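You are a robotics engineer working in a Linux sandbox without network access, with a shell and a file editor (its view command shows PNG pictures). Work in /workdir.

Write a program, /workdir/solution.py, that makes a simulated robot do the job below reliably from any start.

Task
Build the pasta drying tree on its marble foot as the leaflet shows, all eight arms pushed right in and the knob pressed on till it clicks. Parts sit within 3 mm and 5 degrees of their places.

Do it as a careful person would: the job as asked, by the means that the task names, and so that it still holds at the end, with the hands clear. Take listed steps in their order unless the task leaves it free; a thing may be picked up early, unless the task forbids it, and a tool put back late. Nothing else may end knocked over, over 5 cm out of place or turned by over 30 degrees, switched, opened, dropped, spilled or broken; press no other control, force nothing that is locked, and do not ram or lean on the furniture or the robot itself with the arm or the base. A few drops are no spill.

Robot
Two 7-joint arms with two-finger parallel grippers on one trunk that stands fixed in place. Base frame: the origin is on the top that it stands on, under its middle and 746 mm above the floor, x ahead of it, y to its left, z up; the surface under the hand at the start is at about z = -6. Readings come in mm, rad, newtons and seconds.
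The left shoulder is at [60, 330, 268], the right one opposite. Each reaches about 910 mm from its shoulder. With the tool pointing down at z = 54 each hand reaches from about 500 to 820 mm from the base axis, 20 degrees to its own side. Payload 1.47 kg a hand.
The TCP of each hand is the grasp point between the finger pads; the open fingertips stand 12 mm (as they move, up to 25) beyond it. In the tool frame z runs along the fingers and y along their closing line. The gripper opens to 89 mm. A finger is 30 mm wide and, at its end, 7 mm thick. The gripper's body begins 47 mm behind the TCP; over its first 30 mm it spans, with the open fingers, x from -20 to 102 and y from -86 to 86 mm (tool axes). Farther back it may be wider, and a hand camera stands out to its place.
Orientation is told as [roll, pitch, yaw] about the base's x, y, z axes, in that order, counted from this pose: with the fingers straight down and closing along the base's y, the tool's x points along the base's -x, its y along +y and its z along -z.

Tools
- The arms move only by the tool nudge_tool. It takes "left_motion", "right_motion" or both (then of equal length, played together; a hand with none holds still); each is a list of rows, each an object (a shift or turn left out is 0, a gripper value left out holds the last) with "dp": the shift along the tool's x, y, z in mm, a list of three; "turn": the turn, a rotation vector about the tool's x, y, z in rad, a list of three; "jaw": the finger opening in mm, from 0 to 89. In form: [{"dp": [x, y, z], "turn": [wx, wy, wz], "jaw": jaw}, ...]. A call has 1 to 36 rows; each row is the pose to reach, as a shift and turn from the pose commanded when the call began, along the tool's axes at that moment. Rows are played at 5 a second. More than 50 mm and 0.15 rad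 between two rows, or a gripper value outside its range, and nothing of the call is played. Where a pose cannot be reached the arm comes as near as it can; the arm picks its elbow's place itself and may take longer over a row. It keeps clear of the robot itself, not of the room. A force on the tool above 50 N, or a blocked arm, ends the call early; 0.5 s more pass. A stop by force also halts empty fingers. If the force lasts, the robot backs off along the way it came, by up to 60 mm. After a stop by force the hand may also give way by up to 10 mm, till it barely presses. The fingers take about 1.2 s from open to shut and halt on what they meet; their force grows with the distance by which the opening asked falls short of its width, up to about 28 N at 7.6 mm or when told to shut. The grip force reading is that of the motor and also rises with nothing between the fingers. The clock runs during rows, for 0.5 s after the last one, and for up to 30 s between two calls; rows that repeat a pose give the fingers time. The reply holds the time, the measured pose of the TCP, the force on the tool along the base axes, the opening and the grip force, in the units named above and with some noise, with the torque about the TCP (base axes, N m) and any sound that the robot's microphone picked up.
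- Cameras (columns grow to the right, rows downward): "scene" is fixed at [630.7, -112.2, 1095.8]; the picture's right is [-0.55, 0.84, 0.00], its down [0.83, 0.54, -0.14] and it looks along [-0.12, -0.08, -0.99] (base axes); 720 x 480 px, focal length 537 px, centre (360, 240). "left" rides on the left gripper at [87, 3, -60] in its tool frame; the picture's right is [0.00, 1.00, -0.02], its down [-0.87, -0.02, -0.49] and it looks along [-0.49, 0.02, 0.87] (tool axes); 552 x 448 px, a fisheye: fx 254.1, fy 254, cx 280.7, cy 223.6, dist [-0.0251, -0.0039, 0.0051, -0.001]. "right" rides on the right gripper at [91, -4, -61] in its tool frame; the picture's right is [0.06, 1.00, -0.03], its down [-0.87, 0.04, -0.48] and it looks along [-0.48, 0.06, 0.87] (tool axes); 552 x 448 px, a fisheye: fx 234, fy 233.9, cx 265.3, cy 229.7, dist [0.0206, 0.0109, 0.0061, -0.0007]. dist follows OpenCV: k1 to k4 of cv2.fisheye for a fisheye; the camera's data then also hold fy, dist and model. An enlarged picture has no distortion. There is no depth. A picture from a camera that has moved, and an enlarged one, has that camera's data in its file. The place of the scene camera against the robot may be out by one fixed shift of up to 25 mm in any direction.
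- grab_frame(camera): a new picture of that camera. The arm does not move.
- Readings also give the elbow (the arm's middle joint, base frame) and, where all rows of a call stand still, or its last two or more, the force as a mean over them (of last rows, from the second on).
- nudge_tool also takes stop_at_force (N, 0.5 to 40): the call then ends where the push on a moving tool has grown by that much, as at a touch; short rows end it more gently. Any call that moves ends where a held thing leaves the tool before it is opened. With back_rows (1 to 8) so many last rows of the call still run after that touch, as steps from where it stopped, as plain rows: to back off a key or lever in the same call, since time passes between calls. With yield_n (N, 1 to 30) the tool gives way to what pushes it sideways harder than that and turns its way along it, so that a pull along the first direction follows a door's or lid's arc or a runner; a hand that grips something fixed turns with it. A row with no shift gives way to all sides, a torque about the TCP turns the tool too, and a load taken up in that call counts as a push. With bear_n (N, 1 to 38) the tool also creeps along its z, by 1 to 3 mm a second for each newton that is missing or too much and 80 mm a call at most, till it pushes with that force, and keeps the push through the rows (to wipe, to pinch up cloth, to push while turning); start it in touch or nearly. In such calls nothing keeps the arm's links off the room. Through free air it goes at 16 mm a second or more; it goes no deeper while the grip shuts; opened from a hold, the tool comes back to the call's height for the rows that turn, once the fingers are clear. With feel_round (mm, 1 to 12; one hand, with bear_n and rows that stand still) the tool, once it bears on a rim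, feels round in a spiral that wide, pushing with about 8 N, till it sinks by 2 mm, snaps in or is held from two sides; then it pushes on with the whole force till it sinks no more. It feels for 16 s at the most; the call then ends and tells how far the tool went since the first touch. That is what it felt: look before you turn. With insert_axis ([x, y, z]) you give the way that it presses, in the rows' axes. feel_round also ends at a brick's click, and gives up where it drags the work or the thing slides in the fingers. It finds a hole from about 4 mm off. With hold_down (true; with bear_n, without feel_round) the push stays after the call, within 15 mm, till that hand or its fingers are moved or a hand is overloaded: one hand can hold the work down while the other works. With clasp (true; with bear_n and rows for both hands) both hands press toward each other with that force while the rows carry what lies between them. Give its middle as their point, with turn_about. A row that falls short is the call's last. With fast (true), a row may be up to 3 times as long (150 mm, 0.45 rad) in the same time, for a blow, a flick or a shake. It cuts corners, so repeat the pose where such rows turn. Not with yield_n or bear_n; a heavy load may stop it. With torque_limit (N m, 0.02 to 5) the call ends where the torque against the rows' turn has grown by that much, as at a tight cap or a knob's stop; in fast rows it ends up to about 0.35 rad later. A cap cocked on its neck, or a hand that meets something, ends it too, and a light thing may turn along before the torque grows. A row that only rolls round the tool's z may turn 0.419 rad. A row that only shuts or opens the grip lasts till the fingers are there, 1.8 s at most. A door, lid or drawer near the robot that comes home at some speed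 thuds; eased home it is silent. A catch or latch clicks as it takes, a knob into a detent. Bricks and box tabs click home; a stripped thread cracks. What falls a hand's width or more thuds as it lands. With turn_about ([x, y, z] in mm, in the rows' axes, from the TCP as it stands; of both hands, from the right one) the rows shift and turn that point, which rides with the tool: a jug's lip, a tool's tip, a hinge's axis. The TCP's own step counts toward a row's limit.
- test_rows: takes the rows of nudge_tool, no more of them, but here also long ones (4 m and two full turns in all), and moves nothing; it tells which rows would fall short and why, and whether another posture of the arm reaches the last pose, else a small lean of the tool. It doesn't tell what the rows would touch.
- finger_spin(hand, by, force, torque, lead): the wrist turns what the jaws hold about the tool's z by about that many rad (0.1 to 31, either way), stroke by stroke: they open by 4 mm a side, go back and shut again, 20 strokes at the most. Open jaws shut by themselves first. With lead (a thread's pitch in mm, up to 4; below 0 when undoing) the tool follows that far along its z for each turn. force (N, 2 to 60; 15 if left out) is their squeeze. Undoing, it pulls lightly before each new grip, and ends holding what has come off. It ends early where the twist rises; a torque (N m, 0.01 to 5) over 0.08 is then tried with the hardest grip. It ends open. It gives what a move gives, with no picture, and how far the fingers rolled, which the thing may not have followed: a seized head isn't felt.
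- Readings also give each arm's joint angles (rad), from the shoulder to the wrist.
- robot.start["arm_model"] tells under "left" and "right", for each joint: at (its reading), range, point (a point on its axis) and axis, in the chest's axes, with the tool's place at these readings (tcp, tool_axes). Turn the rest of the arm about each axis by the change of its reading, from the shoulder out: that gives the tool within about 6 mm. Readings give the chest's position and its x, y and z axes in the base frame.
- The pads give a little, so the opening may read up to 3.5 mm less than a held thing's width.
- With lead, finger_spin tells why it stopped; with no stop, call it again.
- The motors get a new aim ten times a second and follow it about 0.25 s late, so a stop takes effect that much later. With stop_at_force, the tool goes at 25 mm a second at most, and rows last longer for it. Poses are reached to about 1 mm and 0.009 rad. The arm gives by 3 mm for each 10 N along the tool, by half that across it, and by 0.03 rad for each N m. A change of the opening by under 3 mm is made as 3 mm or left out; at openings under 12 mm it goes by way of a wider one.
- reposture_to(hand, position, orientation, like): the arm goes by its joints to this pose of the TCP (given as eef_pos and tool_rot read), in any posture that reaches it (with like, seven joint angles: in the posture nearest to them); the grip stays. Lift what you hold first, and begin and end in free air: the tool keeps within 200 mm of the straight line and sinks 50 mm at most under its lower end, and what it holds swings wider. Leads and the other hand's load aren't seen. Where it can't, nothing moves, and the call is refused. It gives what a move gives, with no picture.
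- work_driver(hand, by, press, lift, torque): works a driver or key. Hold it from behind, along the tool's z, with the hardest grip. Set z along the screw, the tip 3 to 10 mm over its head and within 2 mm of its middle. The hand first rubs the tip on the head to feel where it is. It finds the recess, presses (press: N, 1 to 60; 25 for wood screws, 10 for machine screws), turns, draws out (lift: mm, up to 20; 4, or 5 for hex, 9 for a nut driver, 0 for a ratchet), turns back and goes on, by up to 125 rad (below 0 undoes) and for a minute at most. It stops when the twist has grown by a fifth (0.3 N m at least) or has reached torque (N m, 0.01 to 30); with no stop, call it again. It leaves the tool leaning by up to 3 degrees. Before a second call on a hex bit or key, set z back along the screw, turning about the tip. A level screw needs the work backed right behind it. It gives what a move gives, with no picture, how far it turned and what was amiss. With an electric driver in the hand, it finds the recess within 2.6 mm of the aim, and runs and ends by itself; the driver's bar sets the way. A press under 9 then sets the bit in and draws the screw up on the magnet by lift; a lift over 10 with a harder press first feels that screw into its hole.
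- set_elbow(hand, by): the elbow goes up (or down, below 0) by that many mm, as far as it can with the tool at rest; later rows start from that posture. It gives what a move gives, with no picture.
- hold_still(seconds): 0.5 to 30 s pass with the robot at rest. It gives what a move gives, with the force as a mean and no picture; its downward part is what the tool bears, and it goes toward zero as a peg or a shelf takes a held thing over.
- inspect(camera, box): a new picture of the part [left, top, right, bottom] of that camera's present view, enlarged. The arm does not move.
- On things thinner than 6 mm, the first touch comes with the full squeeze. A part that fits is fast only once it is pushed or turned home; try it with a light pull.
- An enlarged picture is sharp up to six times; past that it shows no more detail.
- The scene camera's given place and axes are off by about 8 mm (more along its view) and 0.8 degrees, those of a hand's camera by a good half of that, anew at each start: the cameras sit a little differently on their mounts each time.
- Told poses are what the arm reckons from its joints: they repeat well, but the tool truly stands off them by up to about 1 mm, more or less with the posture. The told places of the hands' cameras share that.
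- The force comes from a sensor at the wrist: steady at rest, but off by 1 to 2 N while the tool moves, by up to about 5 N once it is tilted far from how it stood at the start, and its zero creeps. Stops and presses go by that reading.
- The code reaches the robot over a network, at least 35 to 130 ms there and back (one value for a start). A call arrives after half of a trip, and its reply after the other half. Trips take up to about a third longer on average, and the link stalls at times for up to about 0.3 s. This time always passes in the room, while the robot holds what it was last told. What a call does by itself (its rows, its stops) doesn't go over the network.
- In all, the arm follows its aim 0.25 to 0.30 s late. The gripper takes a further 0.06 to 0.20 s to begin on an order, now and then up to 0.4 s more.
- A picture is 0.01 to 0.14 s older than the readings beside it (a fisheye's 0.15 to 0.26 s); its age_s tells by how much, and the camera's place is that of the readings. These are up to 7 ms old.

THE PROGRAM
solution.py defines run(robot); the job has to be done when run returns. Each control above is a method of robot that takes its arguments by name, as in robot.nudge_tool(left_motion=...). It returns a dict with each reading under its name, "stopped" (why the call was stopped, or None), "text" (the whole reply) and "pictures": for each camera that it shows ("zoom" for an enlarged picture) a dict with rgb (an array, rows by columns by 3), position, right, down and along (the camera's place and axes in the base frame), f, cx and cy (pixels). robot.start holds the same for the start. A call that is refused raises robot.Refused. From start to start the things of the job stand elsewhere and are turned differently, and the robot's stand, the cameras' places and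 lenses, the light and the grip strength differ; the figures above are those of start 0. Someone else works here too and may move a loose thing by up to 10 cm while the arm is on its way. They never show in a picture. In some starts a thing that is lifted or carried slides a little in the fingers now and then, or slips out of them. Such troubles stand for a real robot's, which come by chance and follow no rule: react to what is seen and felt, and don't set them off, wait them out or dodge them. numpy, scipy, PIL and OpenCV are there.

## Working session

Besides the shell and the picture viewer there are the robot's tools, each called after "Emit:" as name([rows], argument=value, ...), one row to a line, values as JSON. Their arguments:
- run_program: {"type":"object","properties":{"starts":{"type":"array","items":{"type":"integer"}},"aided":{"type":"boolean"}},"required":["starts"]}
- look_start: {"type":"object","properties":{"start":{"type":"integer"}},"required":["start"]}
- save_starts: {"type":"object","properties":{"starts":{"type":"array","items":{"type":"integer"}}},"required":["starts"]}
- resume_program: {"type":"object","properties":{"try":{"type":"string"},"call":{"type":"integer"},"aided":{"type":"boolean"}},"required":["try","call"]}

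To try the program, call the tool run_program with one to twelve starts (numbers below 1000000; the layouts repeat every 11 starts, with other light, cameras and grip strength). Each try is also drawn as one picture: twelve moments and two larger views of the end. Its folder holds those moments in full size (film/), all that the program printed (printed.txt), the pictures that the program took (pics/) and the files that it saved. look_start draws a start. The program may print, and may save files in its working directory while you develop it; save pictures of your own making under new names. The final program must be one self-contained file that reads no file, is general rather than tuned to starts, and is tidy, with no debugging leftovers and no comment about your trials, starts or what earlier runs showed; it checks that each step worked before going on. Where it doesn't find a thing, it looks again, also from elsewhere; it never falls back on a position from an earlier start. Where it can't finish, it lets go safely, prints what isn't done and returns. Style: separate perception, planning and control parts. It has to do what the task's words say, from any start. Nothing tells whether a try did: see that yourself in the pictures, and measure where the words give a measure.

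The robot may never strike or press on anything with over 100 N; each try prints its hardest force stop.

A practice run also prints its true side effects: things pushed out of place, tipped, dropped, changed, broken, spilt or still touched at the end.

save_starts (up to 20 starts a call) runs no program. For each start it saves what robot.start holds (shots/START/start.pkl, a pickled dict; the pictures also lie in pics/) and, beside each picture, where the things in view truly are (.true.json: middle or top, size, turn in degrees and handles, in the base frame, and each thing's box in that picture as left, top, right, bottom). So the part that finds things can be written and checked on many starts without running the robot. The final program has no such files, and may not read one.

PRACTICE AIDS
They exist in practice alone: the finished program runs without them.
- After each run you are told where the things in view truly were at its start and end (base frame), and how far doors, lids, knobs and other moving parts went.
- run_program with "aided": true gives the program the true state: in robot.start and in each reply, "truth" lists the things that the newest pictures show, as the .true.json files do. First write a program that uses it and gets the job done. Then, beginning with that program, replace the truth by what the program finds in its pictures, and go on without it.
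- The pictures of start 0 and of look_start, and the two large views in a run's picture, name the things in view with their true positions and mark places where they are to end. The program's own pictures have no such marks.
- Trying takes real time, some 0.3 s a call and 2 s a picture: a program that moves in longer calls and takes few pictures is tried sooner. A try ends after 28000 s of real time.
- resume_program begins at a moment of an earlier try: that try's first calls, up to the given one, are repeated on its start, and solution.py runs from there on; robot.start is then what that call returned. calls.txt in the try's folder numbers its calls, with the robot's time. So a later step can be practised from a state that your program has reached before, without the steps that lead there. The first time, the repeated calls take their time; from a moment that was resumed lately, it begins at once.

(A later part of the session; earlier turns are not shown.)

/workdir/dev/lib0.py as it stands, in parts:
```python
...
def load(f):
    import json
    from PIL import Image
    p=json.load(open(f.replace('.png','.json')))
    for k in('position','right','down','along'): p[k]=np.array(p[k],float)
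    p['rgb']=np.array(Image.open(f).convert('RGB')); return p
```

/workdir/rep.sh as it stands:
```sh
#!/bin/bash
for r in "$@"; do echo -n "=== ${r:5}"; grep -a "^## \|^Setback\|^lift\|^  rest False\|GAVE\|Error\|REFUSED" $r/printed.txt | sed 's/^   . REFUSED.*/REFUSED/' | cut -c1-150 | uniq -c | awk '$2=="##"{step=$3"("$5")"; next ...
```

```bash
cd /workdir && cat > /tmp/t2.py <<'E'
import pickle,sys,numpy as np,re
def wrap(a,p): return (a+p/2)%p-p/2
run,lo=sys.argv[1],int(sys.argv[2])
L=pickle.load(open(run+'/log.pkl','rb'))
for e in L:
    for v in e['views']:
        if v['n']<lo: continue
        T=v['truth']; h=[t for t in T if t['name']=='round head']
        if not h or e['f']!='fit' or e['kind']!='head': continue
        h=h[0]; y0=np.degrees(np.arctan2(e['part'][1,0],e['part'][0,0])); o={}
        for d in T:
            if d['name']=='dowel arm':
                w=np.array(d['centre'])-h['centre']; k=int(round((np.degrees(np.arctan2(w[1],w[0]))-y0)/45))%8
                o[k]=int(wrap(d['yaw']-h['yaw'],45))
        print(v['n'],'yawerr %.1f'%wrap(y0-h['yaw'],45),h['yaw'],[o.get(k) for k in range(8)])
E
python3 /tmp/t2.py runs/036_start35 610; python3 /tmp/t2.py runs/036_start43 812; grep -a -A9 -B6 "stops (3, -1)" runs/036_start35/printed.txt | cut -c1-170;  grep -a -A4 -B6 "stops (1, 1)" runs/036_start43/printed.txt | cut -c1-170
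```

```text
615 yawerr 1.2 122.0 [1, 2, 2, 2, 2, 2, 2, 0]
626 yawerr 0.8 124.0 [1, 0, 1, 2, 2, 2, 2, 0]
639 yawerr 0.7 124.0 [1, 0, 0, 2, 2, 2, 2, 0]
650 yawerr 0.5 124.0 [1, 0, 0, 2, 2, 2, 0, 0]
661 yawerr 0.3 124.0 [1, 0, 0, 2, 2, 0, 0, 0]
672 yawerr 0.2 124.0 [1, 0, 0, 2, 0, 0, 0, 1]
685 yawerr 0.3 124.0 [1, 0, 0, 0, 0, 0, 0, 0]
696 yawerr 1.0 122.0 [2, 0, 0, 0, 0, 0, 0, 2]
725 yawerr 0.1 124.0 [-1, 0, 0, 0, 0, 0, 0, 2]
816 yawerr -1.3 80.0 [-2, -2, 2, -2, -2, 1, -2, -2]
826 yawerr -0.9 86.0 [-2, -2, 2, 0, -2, 1, -2, -2]
836 yawerr -0.6 86.0 [-2, -2, 2, 0, 0, 1, -2, -2]
846 yawerr -0.3 84.0 [-2, -2, 2, 0, 0, 2, -2, -2]
856 yawerr -0.8 86.0 [-2, -2, 2, 0, 0, 2, -1, -2]
868 yawerr -0.3 86.0 [-2, -2, 2, 0, 0, 2, 0, 0]
878 yawerr -0.5 86.0 [-2, -2, 0, 0, 0, 2, 0, 0]
891 yawerr 0.0 86.0 [0, -2, 0, 0, 0, 2, 0, 0]
916 yawerr 0.0 86.0 [0, 0, 0, 0, 0, 2, -1, 0]
   . 671 true_arms nud l 1112.3 [375.5 -30.2 246.1] F [ 0.8 -0.1  0.3] M [0.03, 0.12, 0.0] o 55.9  
  fit see_head head n [672] mark 0.66 at [362.5 -99.4 148.8] moved [-0.1  0.1 -0.1] [ 0.1  0.1 -0.1] err [-0.4 -0.4 -0.3] yaw 0.2 tilt 0.1/0
   . 673 grasp nud l 1117.3 [375.9 -30.5 195.6] F [ 0.8 -0.   0.3] M [0.0, 0.13, 0.0] o 55.9  
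   . 674 grasp nud l 1119.8 [375.9 -30.5 195.6] F [0.9 0.  0.3] M [0.0, 0.15, 0.01] o 10.0  
   . 675 twist nud l 1122.3 [371.4 -29.2 196. ] F [ 1.7 -0.3  0.4] M [0.0, 0.14, -0.16] o 10.0  ['stopped in row 9 (left hand): the torque grew by the amount asked; the c
   . 676 twist nud l 1128.8 [389.6 -34.1 195.9] F [0.  0.2 0.7] M [0.01, 0.16, 0.16] o 10.0  ['stopped in row 29 (left hand): the torque grew by the amount asked; the com
    stops (3, -1) [  3.3 -11.3]
   . 677 true_arms nud l 1131.5 [375.9 -30.5 195.7] F [1.1 0.2 0.7] M [0.01, 0.15, -0.04] o 10.0  
   . 678 let_go nud l 1133.3 [375.8 -30.5 195.6] F [0.9 0.  0.4] M [0.0, 0.14, 0.0] o 55.5  
   . 679 let_go nud l 1134.9 [376.  -30.3 245.7] F [0.8 0.1 0.6] M [0.0, 0.14, -0.01] o 55.5  
   . 680 park rep r 1135.8 [ 430.1 -356.1  369.8] F [-0.3  0.3 -0.5] M [-0.02, -0.05, -0.01] o 0.0 dq 0.04 
   . 681 true_arms rep l 1137.0 [369.4 -85.1 270.3] F [1.  0.  0.4] M [0.0, 0.16, 0.0] o 55.5 dq 0.05 
   . 682 true_arms rep l 1138.0 [ 344.7 -147.8  275.2] F [0.6 0.  0.5] M [0.0, 0.11, -0.02] o 55.5 dq 0.04 
   . 683 true_arms rep l 1139.1 [ 349.3 -168.2  245.3] F [0.9 0.  0.6] M [0.0, 0.15, 0.0] o 55.5 dq 0.05 
   . 684 true_arms nud l 1140.3 [ 349.4 -167.8  246. ] F [ 1.  -0.   0.5] M [0.02, 0.16, 0.0] o 55.5  
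  fit see_head head n [685] mark 0.69 at [362.5 -99.9 148.4] moved [-0.  -0.5 -0.4] [-0.1 -0.2  0.1] err [-0.5 -0.8 -0.7] yaw 0.3 tilt 0.2/0
   . 890 true_arms nud r 1913.3 [ 398.1 -184.3  253.3] F [-0.1  0.3  0.4] M [-0.08, 0.03, -0.01] o 55.7  
  fit see_head head n [891] mark 0.67 at [ 350.9 -129.6  154.1] moved [-0.  -0.4 -0.3] [ 0.4 -0.2  0.5] err [-0.2 -0.5  0.2] yaw 0.0 tilt 0.3/0
   . 892 grasp nud r 1918.5 [ 398.5 -183.9  203.3] F [-0.1  0.2  0.7] M [-0.08, 0.0, -0.01] o 55.7  
   . 893 grasp nud r 1920.7 [ 398.5 -183.9  203.3] F [-0.3  0.2  0.7] M [-0.11, 0.01, -0.03] o 10.1  
   . 894 twist nud r 1924.2 [ 402.  -180.7  203.4] F [-1.1 -0.4  0.7] M [-0.06, -0.02, -0.19] o 10.4  ['stopped in row 11 (right hand): the torque grew by the amount aske
   . 895 twist nud r 1932.1 [ 386.2 -192.4  203.1] F [0.9 0.9 0.3] M [-0.06, -0.05, 0.16] o 10.4  ['stopped in row 30 (right hand): the torque grew by the amount asked; t
    stops (1, 1) [  3.7 -11.4]
   . 896 true_arms nud r 1934.8 [ 398.6 -184.4  203. ] F [-0.2  0.6  0.5] M [-0.11, 0.02, -0.06] o 10.1  
   . 897 let_go nud r 1936.8 [ 398.6 -184.4  203. ] F [-0.1  0.5  0.4] M [-0.1, -0.01, -0.01] o 56.4  
   . 898 let_go nud r 1938.5 [ 398.9 -184.6  253.2] F [-0.2  0.4  0.6] M [-0.13, 0.02, -0.01] o 56.4  
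## the_knob call 898 t 1938.5 real 3477
```

```bash
cd /workdir && for s in 34 43; do echo "== $s"; grep -a "unhook nud\|^lift\|Setback\|grasp nud.*o 1[01]\.\|^## arm" runs/036_start$s/printed.txt | sed 's/ *\. //; s/  */ /g; s/stopped in row.*asked.*/STOP/' | cut -c1-125 | awk '/^## arm_[3-5]|^## arm_[78]/{p=0} /^## arm_[126]/{p=1} p' | head -$((s==34?28:48)); done
```

```text
== 34
## arm_1 call 163 t 228.2 real 329
Setback: the fingers met something above the dowel.
191 grasp nud l 285.7 [221.2 0.3 26.8] F [ 0. -0.3 -0.1] M [0.0, -0.02, -0.01] o 10.3 
192 unhook nud r 287.7 [ 429.5 -356.9 370.2] F [-1.1 -0.2 0.2] M [0.03, -0.15, -0.01] o 0.0 
195 unhook nud r 292.8 [254.2 109.7 175.6] F [-0.7 -0.3 -0.3] M [0.0, -0.04, 0.01] o 0.0 
196 unhook nud r 296.0 [211.2 80.5 57.6] F [-0.9 -0.2 -0.2] M [0.0, -0.07, 0.03] o 0.0 
197 unhook nud r 299.2 [210.8 80.9 38.4] F [-0.6 -0.9 2.3] M [0.01, -0.09, 0.0] o 0.0 ["STOP
198 unhook nud l 301.7 [220.2 -1.2 28.5] F [-0.3 1.8 -2.8] M [-0.13, 0.15, 0.0] o 10.3 
199 unhook nud l 304.5 [221.2 1.5 37.2] F [ 0.5 2.4 -7.7] M [-0.12, 0.09, -0.23] o 10.3 
200 unhook nud r 308.1 [254.3 109. 175.5] F [-1. -0.4 -0.1] M [-0.02, -0.07, 0.03] o 0.0 
lift [237.6 21.9 7.9] [([180.0, 57.0, 0.0], 150.0, 0)] [([180.0, 56.0, 20.0], 151.0, 7)]
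Setback: the rest came up with the dowel.
219 grasp nud l 379.3 [220.2 0. 28.1] F [ 0.4 -0.4 -0. ] M [0.02, 0.02, 0.02] o 10.3 
222 unhook nud r 385.7 [233.9 118.3 173.7] F [-0.4 0.3 0.2] M [-0.04, -0.05, 0.03] o 0.0 
223 unhook nud r 388.9 [178.9 100. 60.2] F [-0.5 0.4 -0.4] M [-0.06, 0.0, 0.04] o 0.0 
224 unhook nud r 392.3 [179.1 100.3 39.2] F [-0.8 -0.1 1.6] M [-0.12, -0.08, 0.07] o 0.0 ["STOP
225 unhook nud l 394.8 [218.8 -1.3 30.5] F [-0.1 0.6 -2. ] M [-0.13, 0.08, 0.0] o 10.3 
226 unhook nud l 397.6 [219.7 0.6 39.2] F [-0.6 1.9 -5.7] M [0.0, -0.05, -0.09] o 10.3 
227 unhook nud r 401.2 [233.3 117.3 174. ] F [-0.7 -0.1 0.2] M [-0.02, -0.09, 0.02] o 0.0 
lift [236.7 21.4 8.7] [([180.0, 57.0, 0.0], 151.0, 0)] [([180.0, 57.0, 20.0], 150.0, 7)]
Setback: the rest came up with the dowel.
246 grasp nud l 479.9 [215. -5.8 27.4] F [ 0.2 -0.3 -0.2] M [0.04, -0.03, -0.03] o 10.3 
249 unhook nud r 486.0 [223.2 112.3 157.6] F [-0.2 -0.3 0.3] M [0.0, -0.04, -0.04] o 0.0 
250 unhook nud r 490.1 [151.2 115.1 58.2] F [-0.5 -0.1 0.4] M [-0.03, -0.06, -0.02] o 0.0 
251 unhook nud r 493.3 [151.1 115.4 39. ] F [-0.5 -0.2 1.8] M [-0.07, -0.01, 0.01] o 0.0 ["STOP
252 unhook nud l 495.8 [213.3 -8.3 29.4] F [-0.3 -1.1 1.8] M [-0.01, 0.06, 0.19] o 10.3 
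253 unhook nud l 498.8 [214.5 -6.6 40.2] F [ 0.1 -0.2 -0.5] M [0.03, -0.03, -0.01] o 10.3 
254 unhook nud r 502.4 [223. 112.1 157.2] F [-0.3 0. -0.3] M [-0.03, 0.05, -0.03] o 0.0 
== 43
## arm_1 call 134 t 194.6 real 286
Setback: the fingers met something above the dowel.
167 grasp nud r 259.9 [ 528.7 -196.2 30.7] F [-0. 1.1 0.5] M [-0.18, 0.05, -0.05] o 10.8 
lift [ 546.8 -185.1 12.4] [([570.0, -248.0, 3.0], 115.0, 0)] [([570.0, -248.0, 26.0], 115.0, 0)]
Setback: the rest came up with the dowel.
183 grasp nud r 291.2 [253.4 52.6 31.2] F [-0.5 0.1 0.9] M [0.0, -0.1, 0.01] o 10.4 
## arm_2 call 223 t 353.2 real 543
230 grasp nud l 397.9 [ 329. -195.5 203.4] F [-0.3 -0.4 0.1] M [0.03, -0.08, -0.01] o 10.1 
246 grasp nud r 432.7 [ 530.7 -198.5 28.5] F [-0.3 1.5 0.6] M [-0.21, 0.01, 0.0] o 10.8 
247 unhook nud l 435.8 [430. 356.5 369.8] F [-0.4 -0.3 -0.2] M [0.06, -0.09, 0.0] o 0.0 
250 unhook nud l 440.1 [ 598.7 -132.4 165.8] F [-0.8 -0.6 -0.3] M [0.0, -0.07, 0.08] o 0.0 
251 unhook nud l 443.4 [ 593.5 -204.7 66.3] F [-0.7 -0.5 -0.4] M [0.01, -0.07, 0.06] o 0.0 
252 unhook nud l 447.7 [ 595.1 -204.8 42.4] F [-1.1 0. 0.9] M [0.01, -0.07, 0.07] o 0.0 ["STOP
253 unhook nud r 450.3 [ 533.2 -198.3 36.9] F [ 0.8 0.6 -1.2] M [-0.24, -0.09, -0.01] o 10.4 
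254 unhook nud r 452.8 [ 531.3 -199.5 39.4] F [ 1.3 -1.4 -6.3] M [-0.24, 0.11, -0.2] o 10.8 
255 unhook nud l 456.5 [ 596.9 -133.2 165.4] F [-0.9 -0.5 -0.4] M [0.0, -0.09, 0.09] o 0.0 
lift [ 547.5 -184.7 11.9] [([570.0, -247.0, 3.0], 115.0, 0)] [([571.0, -246.0, 22.0], 116.0, 4)]
Setback: the rest came up with the dowel.
271 grasp nud r 515.6 [ 422.3 -126.6 202.8] F [0.3 0.3 0.8] M [-0.04, 0.04, 0.01] o 10.1 
287 grasp nud r 542.6 [ 518.5 -200.5 28.7] F [-0.2 1.3 0.8] M [-0.21, -0.04, 0.03] o 10.4 
290 unhook nud l 547.3 [ 598.7 -132.9 165.6] F [-0.9 -0.5 -0.4] M [0.0, -0.09, 0.09] o 0.0 
291 unhook nud l 550.6 [ 593.7 -204.2 66.3] F [-0.7 -0.6 -0.3] M [0.04, -0.09, 0.07] o 0.0 
292 unhook nud l 554.9 [ 595.2 -205. 42.6] F [-1.2 -0.2 1.2] M [0.04, -0.07, 0.09] o 0.0 ["STOP
293 unhook nud r 557.8 [ 520.6 -200.5 38.5] F [-0.1 1.1 -0.1] M [-0.2, -0.17, 0.04] o 10.4 
294 unhook nud r 560.4 [ 519. -200.6 39.7] F [ 0.8 -0.2 -6.4] M [-0.26, 0.29, -0.13] o 10.8 
295 unhook nud l 564.0 [ 598.1 -132.2 165.2] F [-1. -0.4 -0.3] M [0.02, -0.08, 0.06] o 0.0 
lift [ 547.4 -183.4 12.8] [([571.0, -245.0, 3.0], 115.0, 0)] [([571.0, -244.0, 21.0], 115.0, 5)]
Setback: the rest came up with the dowel.
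314 grasp nud r 624.8 [ 520.2 -199.5 28. ] F [-0. 1.4 0.9] M [-0.21, -0.03, 0.01] o 10.4 
317 unhook nud l 631.0 [ 597.9 -132.5 165.7] F [-0.9 -0.4 -0.5] M [-0.02, -0.09, 0.1] o 0.0 
318 unhook nud l 634.3 [ 593.8 -204.6 66.4] F [-0.7 -0.3 -0.3] M [0.0, -0.09, 0.09] o 0.0 
319 unhook nud l 638.6 [ 594.8 -205.3 42.6] F [-0.9 -0.2 0.8] M [-0.02, -0.08, 0.07] o 0.0 ["STOP
320 unhook nud r 641.4 [ 522.6 -198.8 37.9] F [ 0.3 0.7 -0.7] M [-0.13, -0.21, 0.02] o 10.4 
321 unhook nud r 644.0 [ 521.2 -199.4 38.7] F [ 1.4 -0.5 -6.5] M [-0.26, 0.29, -0.23] o 10.8 
322 unhook nud l 647.6 [ 597.4 -132.2 164.8] F [-0.9 -0.3 -0.5] M [-0.01, -0.07, 0.05] o 0.0 
lift [ 549.3 -182.4 12.2] [([572.0, -245.0, 3.0], 115.0, 0)] [([573.0, -243.0, 21.0], 115.0, 4)]
Setback: the rest came up with the dowel.
341 grasp nud r 708.8 [ 521.8 -196.4 28.3] F [0.2 0.9 0.8] M [-0.19, 0.04, 0.05] o 10.4 
344 unhook nud l 714.2 [ 598.5 -132.6 166. ] F [-0.8 -0.1 -0.4] M [-0.05, -0.1, 0.08] o 0.0 
345 unhook nud l 717.4 [ 594.3 -204.5 66.3] F [-0.6 -0.2 -0.3] M [-0.03, -0.1, 0.07] o 0.0 
346 unhook nud l 721.7 [ 595.3 -204.8 42.7] F [-0.8 0. 0.7] M [-0.06, -0.07, 0.05] o 0.0 ["STOP
347 unhook nud r 724.6 [ 524.1 -196.5 38.2] F [ 1.3 0.2 -1.3] M [-0.21, -0.08, 0.05] o 10.4 
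348 unhook nud r 727.1 [ 522.4 -197.2 38.6] F [ 1.8 -0.6 -6.7] M [-0.24, 0.3, -0.09] o 10.8 
349 unhook nud l 730.7 [ 597. -132.7 165.5] F [-0.8 -0.2 -0.5] M [-0.05, -0.09, 0.09] o 0.0 
lift [ 551.1 -180.5 12.3] [([573.0, -243.0, 3.0], 114.0, 0)] [([573.0, -242.0, 22.0], 114.0, 4)]
Setback: the rest came up with the dowel.
371 grasp nud r 798.0 [240.7 91. 31.2] F [0. 0.2 1. ] M [-0.02, -0.04, 0.03] o 10.4 
## arm_6 call 581 t 1222.8 real 2297
```

```bash
cd /workdir && f=runs/036_start36/printed.txt; a=$(grep -an "## laying" $f | cut -d: -f1); b=$(grep -an "## arm_1" $f | head -1 | cut -d: -f1); sed -n "${a},${b}p" $f | grep -av "colour\|fit collect" | sed 's/ *\. //; s/  */ /g; s/M \[[^]]*\]//' | cut -c1-230 | head -80
```

```text
## laying_the_knob_ready call 129 t 191.3 real 278
130 park rep l 198.0 [382.2 168.9 335.1] F [0.6 0.1 0.3]  o 50.2 dq 0.00 
131 park rep l 199.4 [430.2 356.7 369.8] F [0.6 0.3 0.4]  o 50.2 dq 0.01 
132 close_in rep r 208.0 [ 239.8 -169.2 237.3] F [ 0.1 0. -0.2]  o 55.1 dq 0.03 
133 close_in rep r 209.6 [ 52.2 -234.8 217.2] F [ 0.1 0.1 -0.4]  o 55.1 dq 0.08 
134 close_in rep r 211.5 [ 55.8 -17.9 181.4] F [ 0. -0.5 0.1]  o 55.1 dq 0.02 
REFUSED reposture_to {'position': [-43.03, 202.06, 201.28], 'orientation': [0.02, 0.35, 2.64], 'like': [1.41, 0.56, 0.63, 1.43, -0.51, 1.57, 2.6]} [1.267, 0.264, 0.482, 1.967, -0.223, 1.798, 1.632]
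REFUSED reposture_to {'position': [30.47, 59.34, 180.53], 'orientation': [0.61, 0.33, -3.05], 'like': [1.31, 0.36, 0.53, 1.79, -0.32, 1.72, 1.96]} [1.267, 0.264, 0.482, 1.967, -0.223, 1.798, 1.632]
135 close_in nud r 212.4 [ 54.6 -14.7 181.5] F [-0.3 0. -0.3]  o 55.1 ['right hand out of reach, approached as far as the arm can: row 1 (row 1: the arm would meet the other arm; short by 16.0 mm and 0.07 rad)']
Setback: the right hand was held up (None).
136 draw_back nud r 214.3 [ 53.9 -13.4 208.2] F [-0.1 -0.1 -0.3]  o 55.1 ['right hand out of reach, approached as far as the arm can: row 4 (row 4: the arm would meet the other arm; short by 7.0 mm and 0.0 rad)']
REFUSED reposture_to {'position': [283.92, -65.89, 271.2], 'orientation': [0.42, -0.23, -3.09], 'like': [0.89, -0.04, 0.05, 1.95, -0.09, 1.71, 0.84]} [1.639, 0.209, 0.082, 1.92, -0.164, 1.845, 1.559]
REFUSED reposture_to {'position': [112.22, -9.07, 222.24], 'orientation': [0.75, -0.01, -2.98], 'like': [1.45, 0.15, 0.07, 1.93, -0.15, 1.81, 1.38]} [1.639, 0.209, 0.082, 1.92, -0.164, 1.845, 1.559]
137 park nud r 219.4 [ 54.8 -12.7 208. ] F [-0.1 0. -0.2]  o 55.1 ['right hand out of reach, approached as far as the arm can: row 1 (row 1: the arm would meet the other arm; short by 19.0 mm and 0.052 rad)']
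Setback: the right hand was held up (None).
138 draw_back nud r 221.8 [ 45.8 11.6 256.2] F [-0.2 0.2 0. ]  o 55.1 
139 park rep r 228.0 [194.1 -5.1 283.3] F [-0.1 0.3 -0.1]  o 55.1 dq 0.00 
140 park rep r 229.3 [323.9 -86.3 314.9] F [-0.5 0.1 0.2]  o 55.1 dq 0.18 
141 park rep r 230.7 [ 405.4 -208.4 340. ] F [-0.5 -0.1 -0.1]  o 55.1 dq 0.01 
142 park rep r 232.8 [ 430.2 -355.5 369.8] F [-0.1 0.1 -0.1]  o 55.1 dq 0.01 
143 close_in rep l 240.8 [317.2 184. 375. ] F [0.5 0.5 0.5]  o 50.2 dq 0.02 
144 close_in rep l 242.2 [156.1 131.1 380.2] F [0.6 0.4 0.7]  o 50.2 dq 0.03 
145 close_in rep l 243.7 [ 32.2 186.2 383.5] F [0.5 0.3 0.9]  o 50.2 dq 0.03 
146 close_in rep l 245.3 [-82.5 168.5 177.5] F [0.5 0.4 0.9]  o 50.2 dq 0.01 
147 close_in rep l 246.4 [-58.7 168.9 115.8] F [0.7 0.3 0.7]  o 50.2 dq 0.01 
148 close_in nud l 247.8 [-58.7 168.8 115.8] F [0.4 0.3 0.8]  o 55.9 
149 locate nud l 249.2 [-88.5 186.6 115.8] F [0.8 0.4 1.6]  o 55.9 
151 locate nud l 250.8 [-58.3 168.9 116. ] F [0.6 0.3 1. ]  o 55.9 
 fit locate knob n [150, 152] mark 0.83 at [-40.5 202.3 -9.3] moved [ 0.2 1.5 -0.4] [ 0.2 -0.1 0.7] err [ 0.5 1.2 -0.3] yaw -127.5 tilt 0.2/0
153 take nud l 253.9 [-48.8 187.6 58.8] F [0.3 0.3 0.8]  o 50.2 
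154 grasp nud l 256.7 [-44.9 193.2 34.4] F [0.5 0.6 1. ]  o 50.2 ["stopped in row 11 (left hand): the force on the tool changed by as much as was asked; the commanded pose now lies on the row's line, as far along as t"]
155 grasp nud l 257.9 [-45.3 192.8 32.4] F [0.6 0.5 1.1]  o 50.2 ["stopped in row 3 (left hand): the force on the tool changed by as much as was asked; the commanded pose now lies on the row's line, as far along as th"]
Setback: the fingers met something above the knob.
156 draw_back nud l 260.3 [-51.4 183.1 90. ] F [0.4 0.7 1. ]  o 50.2 
157 park rep l 262.6 [ 30.3 207.9 172.9] F [0.3 0.2 1.1]  o 50.2 dq 0.03 
158 park rep l 263.7 [ 41.4 71. 223.8] F [0.2 0.1 0.7]  o 50.2 dq 0.01 
159 park rep l 265.1 [273.3 24.2 325.7] F [0.5 0.4 0.4]  o 50.2 dq 0.01 
160 park rep l 267.4 [430.3 355.5 369.7] F [0.4 0.6 0.5]  o 50.2 dq 0.01 
161 close_in rep r 274.2 [ 380.9 -110.3 326.3] F [-0.4 -0.2 0.5]  o 55.1 dq 0.01 
162 close_in rep r 275.7 [183. 51.9 278. ] F [-0.1 -0.1 0.2]  o 55.1 dq 0.01 
163 close_in rep r 277.0 [ 93. 43.3 170.8] F [-0.3 -0.1 0.1]  o 55.1 dq 0.04 
REFUSED reposture_to {'position': [-40.51, 202.26, 117.18], 'orientation': [0.0, 0.0, -0.0], 'like': [1.22, 0.43, 0.6, 1.9, -0.3, 0.91, -1.18]} [0.871, -0.286, 0.613, 2.454, 0.147, 0.941, -0.599]
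164 close_in rep r 278.8 [ 63.5 86.7 168.5] F [-0.3 0. 0.3]  o 55.1 dq 0.06 
165 close_in rep r 279.8 [ 30.9 128.8 159.8] F [ 0. -0.6 -0.3]  o 55.1 dq 0.11 
REFUSED reposture_to {'position': [-3.56, 167.76, 142.73], 'orientation': [-0.0, -0.01, -0.27], 'like': [1.13, 0.25, 0.6, 2.03, -0.19, 0.92, -1.03]} [0.941, 0.082, 0.714, 2.169, -0.093, 0.93, -0.88]
166 close_in nud r 281.1 [ 1.2 162.5 144.5] F [-0.1 -0.1 0.2]  o 55.1 ['right hand out of reach, approached as far as the arm can: row 3 (row 3: the arm would meet the other arm; short by 7.0 mm and 0.035 rad)']
Setback: the right hand was held up (None).
167 draw_back nud r 281.9 [ 1. 162.9 147. ] F [0. 0.1 0.4]  o 55.1 ['right hand out of reach, approached as far as the arm can: row 1 (row 1: the arm would meet the other arm; short by 6.0 mm and 0.0 rad)']
168 park rep r 285.1 [ 81.9 82. 135.6] F [ 0. -0.1 0.2]  o 55.1 dq 0.03 
169 park rep r 287.1 [116.6 147.6 316.8] F [-0.2 -0.1 0.5]  o 55.1 dq 0.01 
170 park rep r 289.3 [390.8 -59.4 345. ] F [ 0. -0.2 0.2]  o 55.1 dq 0.05 
171 park rep r 290.9 [ 429.1 -356.6 370.5] F [-0.1 0.2 0.4]  o 55.1 dq 0.04 
172 close_in rep l 293.7 [341.1 200. 341.8] F [0.4 0.5 0.4]  o 50.2 dq 0.01 
173 close_in rep l 295.2 [200.2 123.2 320.5] F [0.4 0.3 0.5]  o 50.2 dq 0.01 
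174 close_in rep l 297.6 [ -8.1 147.3 105.5] F [0.5 0.3 0.8]  o 50.2 dq 0.03 
175 close_in nud l 299.0 [ -7. 146. 105.5] F [0.4 0.3 0.8]  o 55.9 
176 locate nud l 300.6 [ 40.3 173.9 105.6] F [0.6 0.5 0.8]  o 55.9 
178 locate nud l 302.3 [ -7.6 146.8 105.5] F [0.1 0.1 0.8]  o 55.9 
 fit locate knob n [177, 179] mark 0.88 at [-40.7 201 -9.1] moved [-0.2 -1.3 0.2] [ 0.2 -0. -0.5] err [ 0.3 -0.1 -0.1] yaw -99.1 tilt 0.2/0
180 take nud l 305.4 [-26.2 174.7 56.8] F [0.3 0.2 0.8]  o 50.2 
181 grasp nud l 309.1 [-33.7 188.6 23.5] F [0.4 0.1 0.7]  o 50.2 
182 grasp nud l 310.9 [-33.7 188.6 23.4] F [0.5 0.1 0.7]  o 28.9 
183 take nud l 313.5 [-25.3 174.7 56.3] F [0.5 0.2 0.6]  o 28.9 
184 take nud l 315.3 [ -8.5 144.5 105.2] F [0.6 0.3 0.9]  o 28.9 
185 park rep r 321.1 [ 430. -356.2 370.2] F [-0.1 0.1 0.1]  o 55.1 dq 0.04 
186 put_down rep l 322.0 [ 2.8 140.1 85.5] F [0.4 0.2 0.7]  o 28.9 dq 0.03 
187 put_down nud l 323.2 [ 3.3 139.5 85.6] F [0.3 0.1 0.8]  o 28.9 
 fit check_hold knob n [188] mark 0.94 at [ -5.3 150.9 52.5] moved [-0.2 0.1 0.5] [ 0.3 0 -0.2] err [-0.3 -0.1 0.5] yaw -85.3 tilt 0.1/0
189 aim_load nud l 325.4 [-12.1 160.6 34.5] F [0.4 0. 0.6]  o 28.9 
190 aim_load nud l 326.6 [-10.9 161.1 34.6] F [0.5 0.2 0.8]  o 28.9 
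191 put_down nud l 328.6 [-10.8 160.9 23.7] F [0.6 0.3 1.7]  o 28.9 ["stopped in row 8 (left hand): the force on the tool changed by as much as was asked; the commanded pose now lies on the row's line, as far along as th"]
192 let_go nud l 330.2 [-10.8 160.9 23.6] F [0.5 0.2 1.1]  o 50.5 
193 let_go nud l 332.1 [ 3.8 139.9 85.8] F [0.6 0.3 1.1]  o 50.5 
## arm_1 call 193 t 332.1 real 477
```

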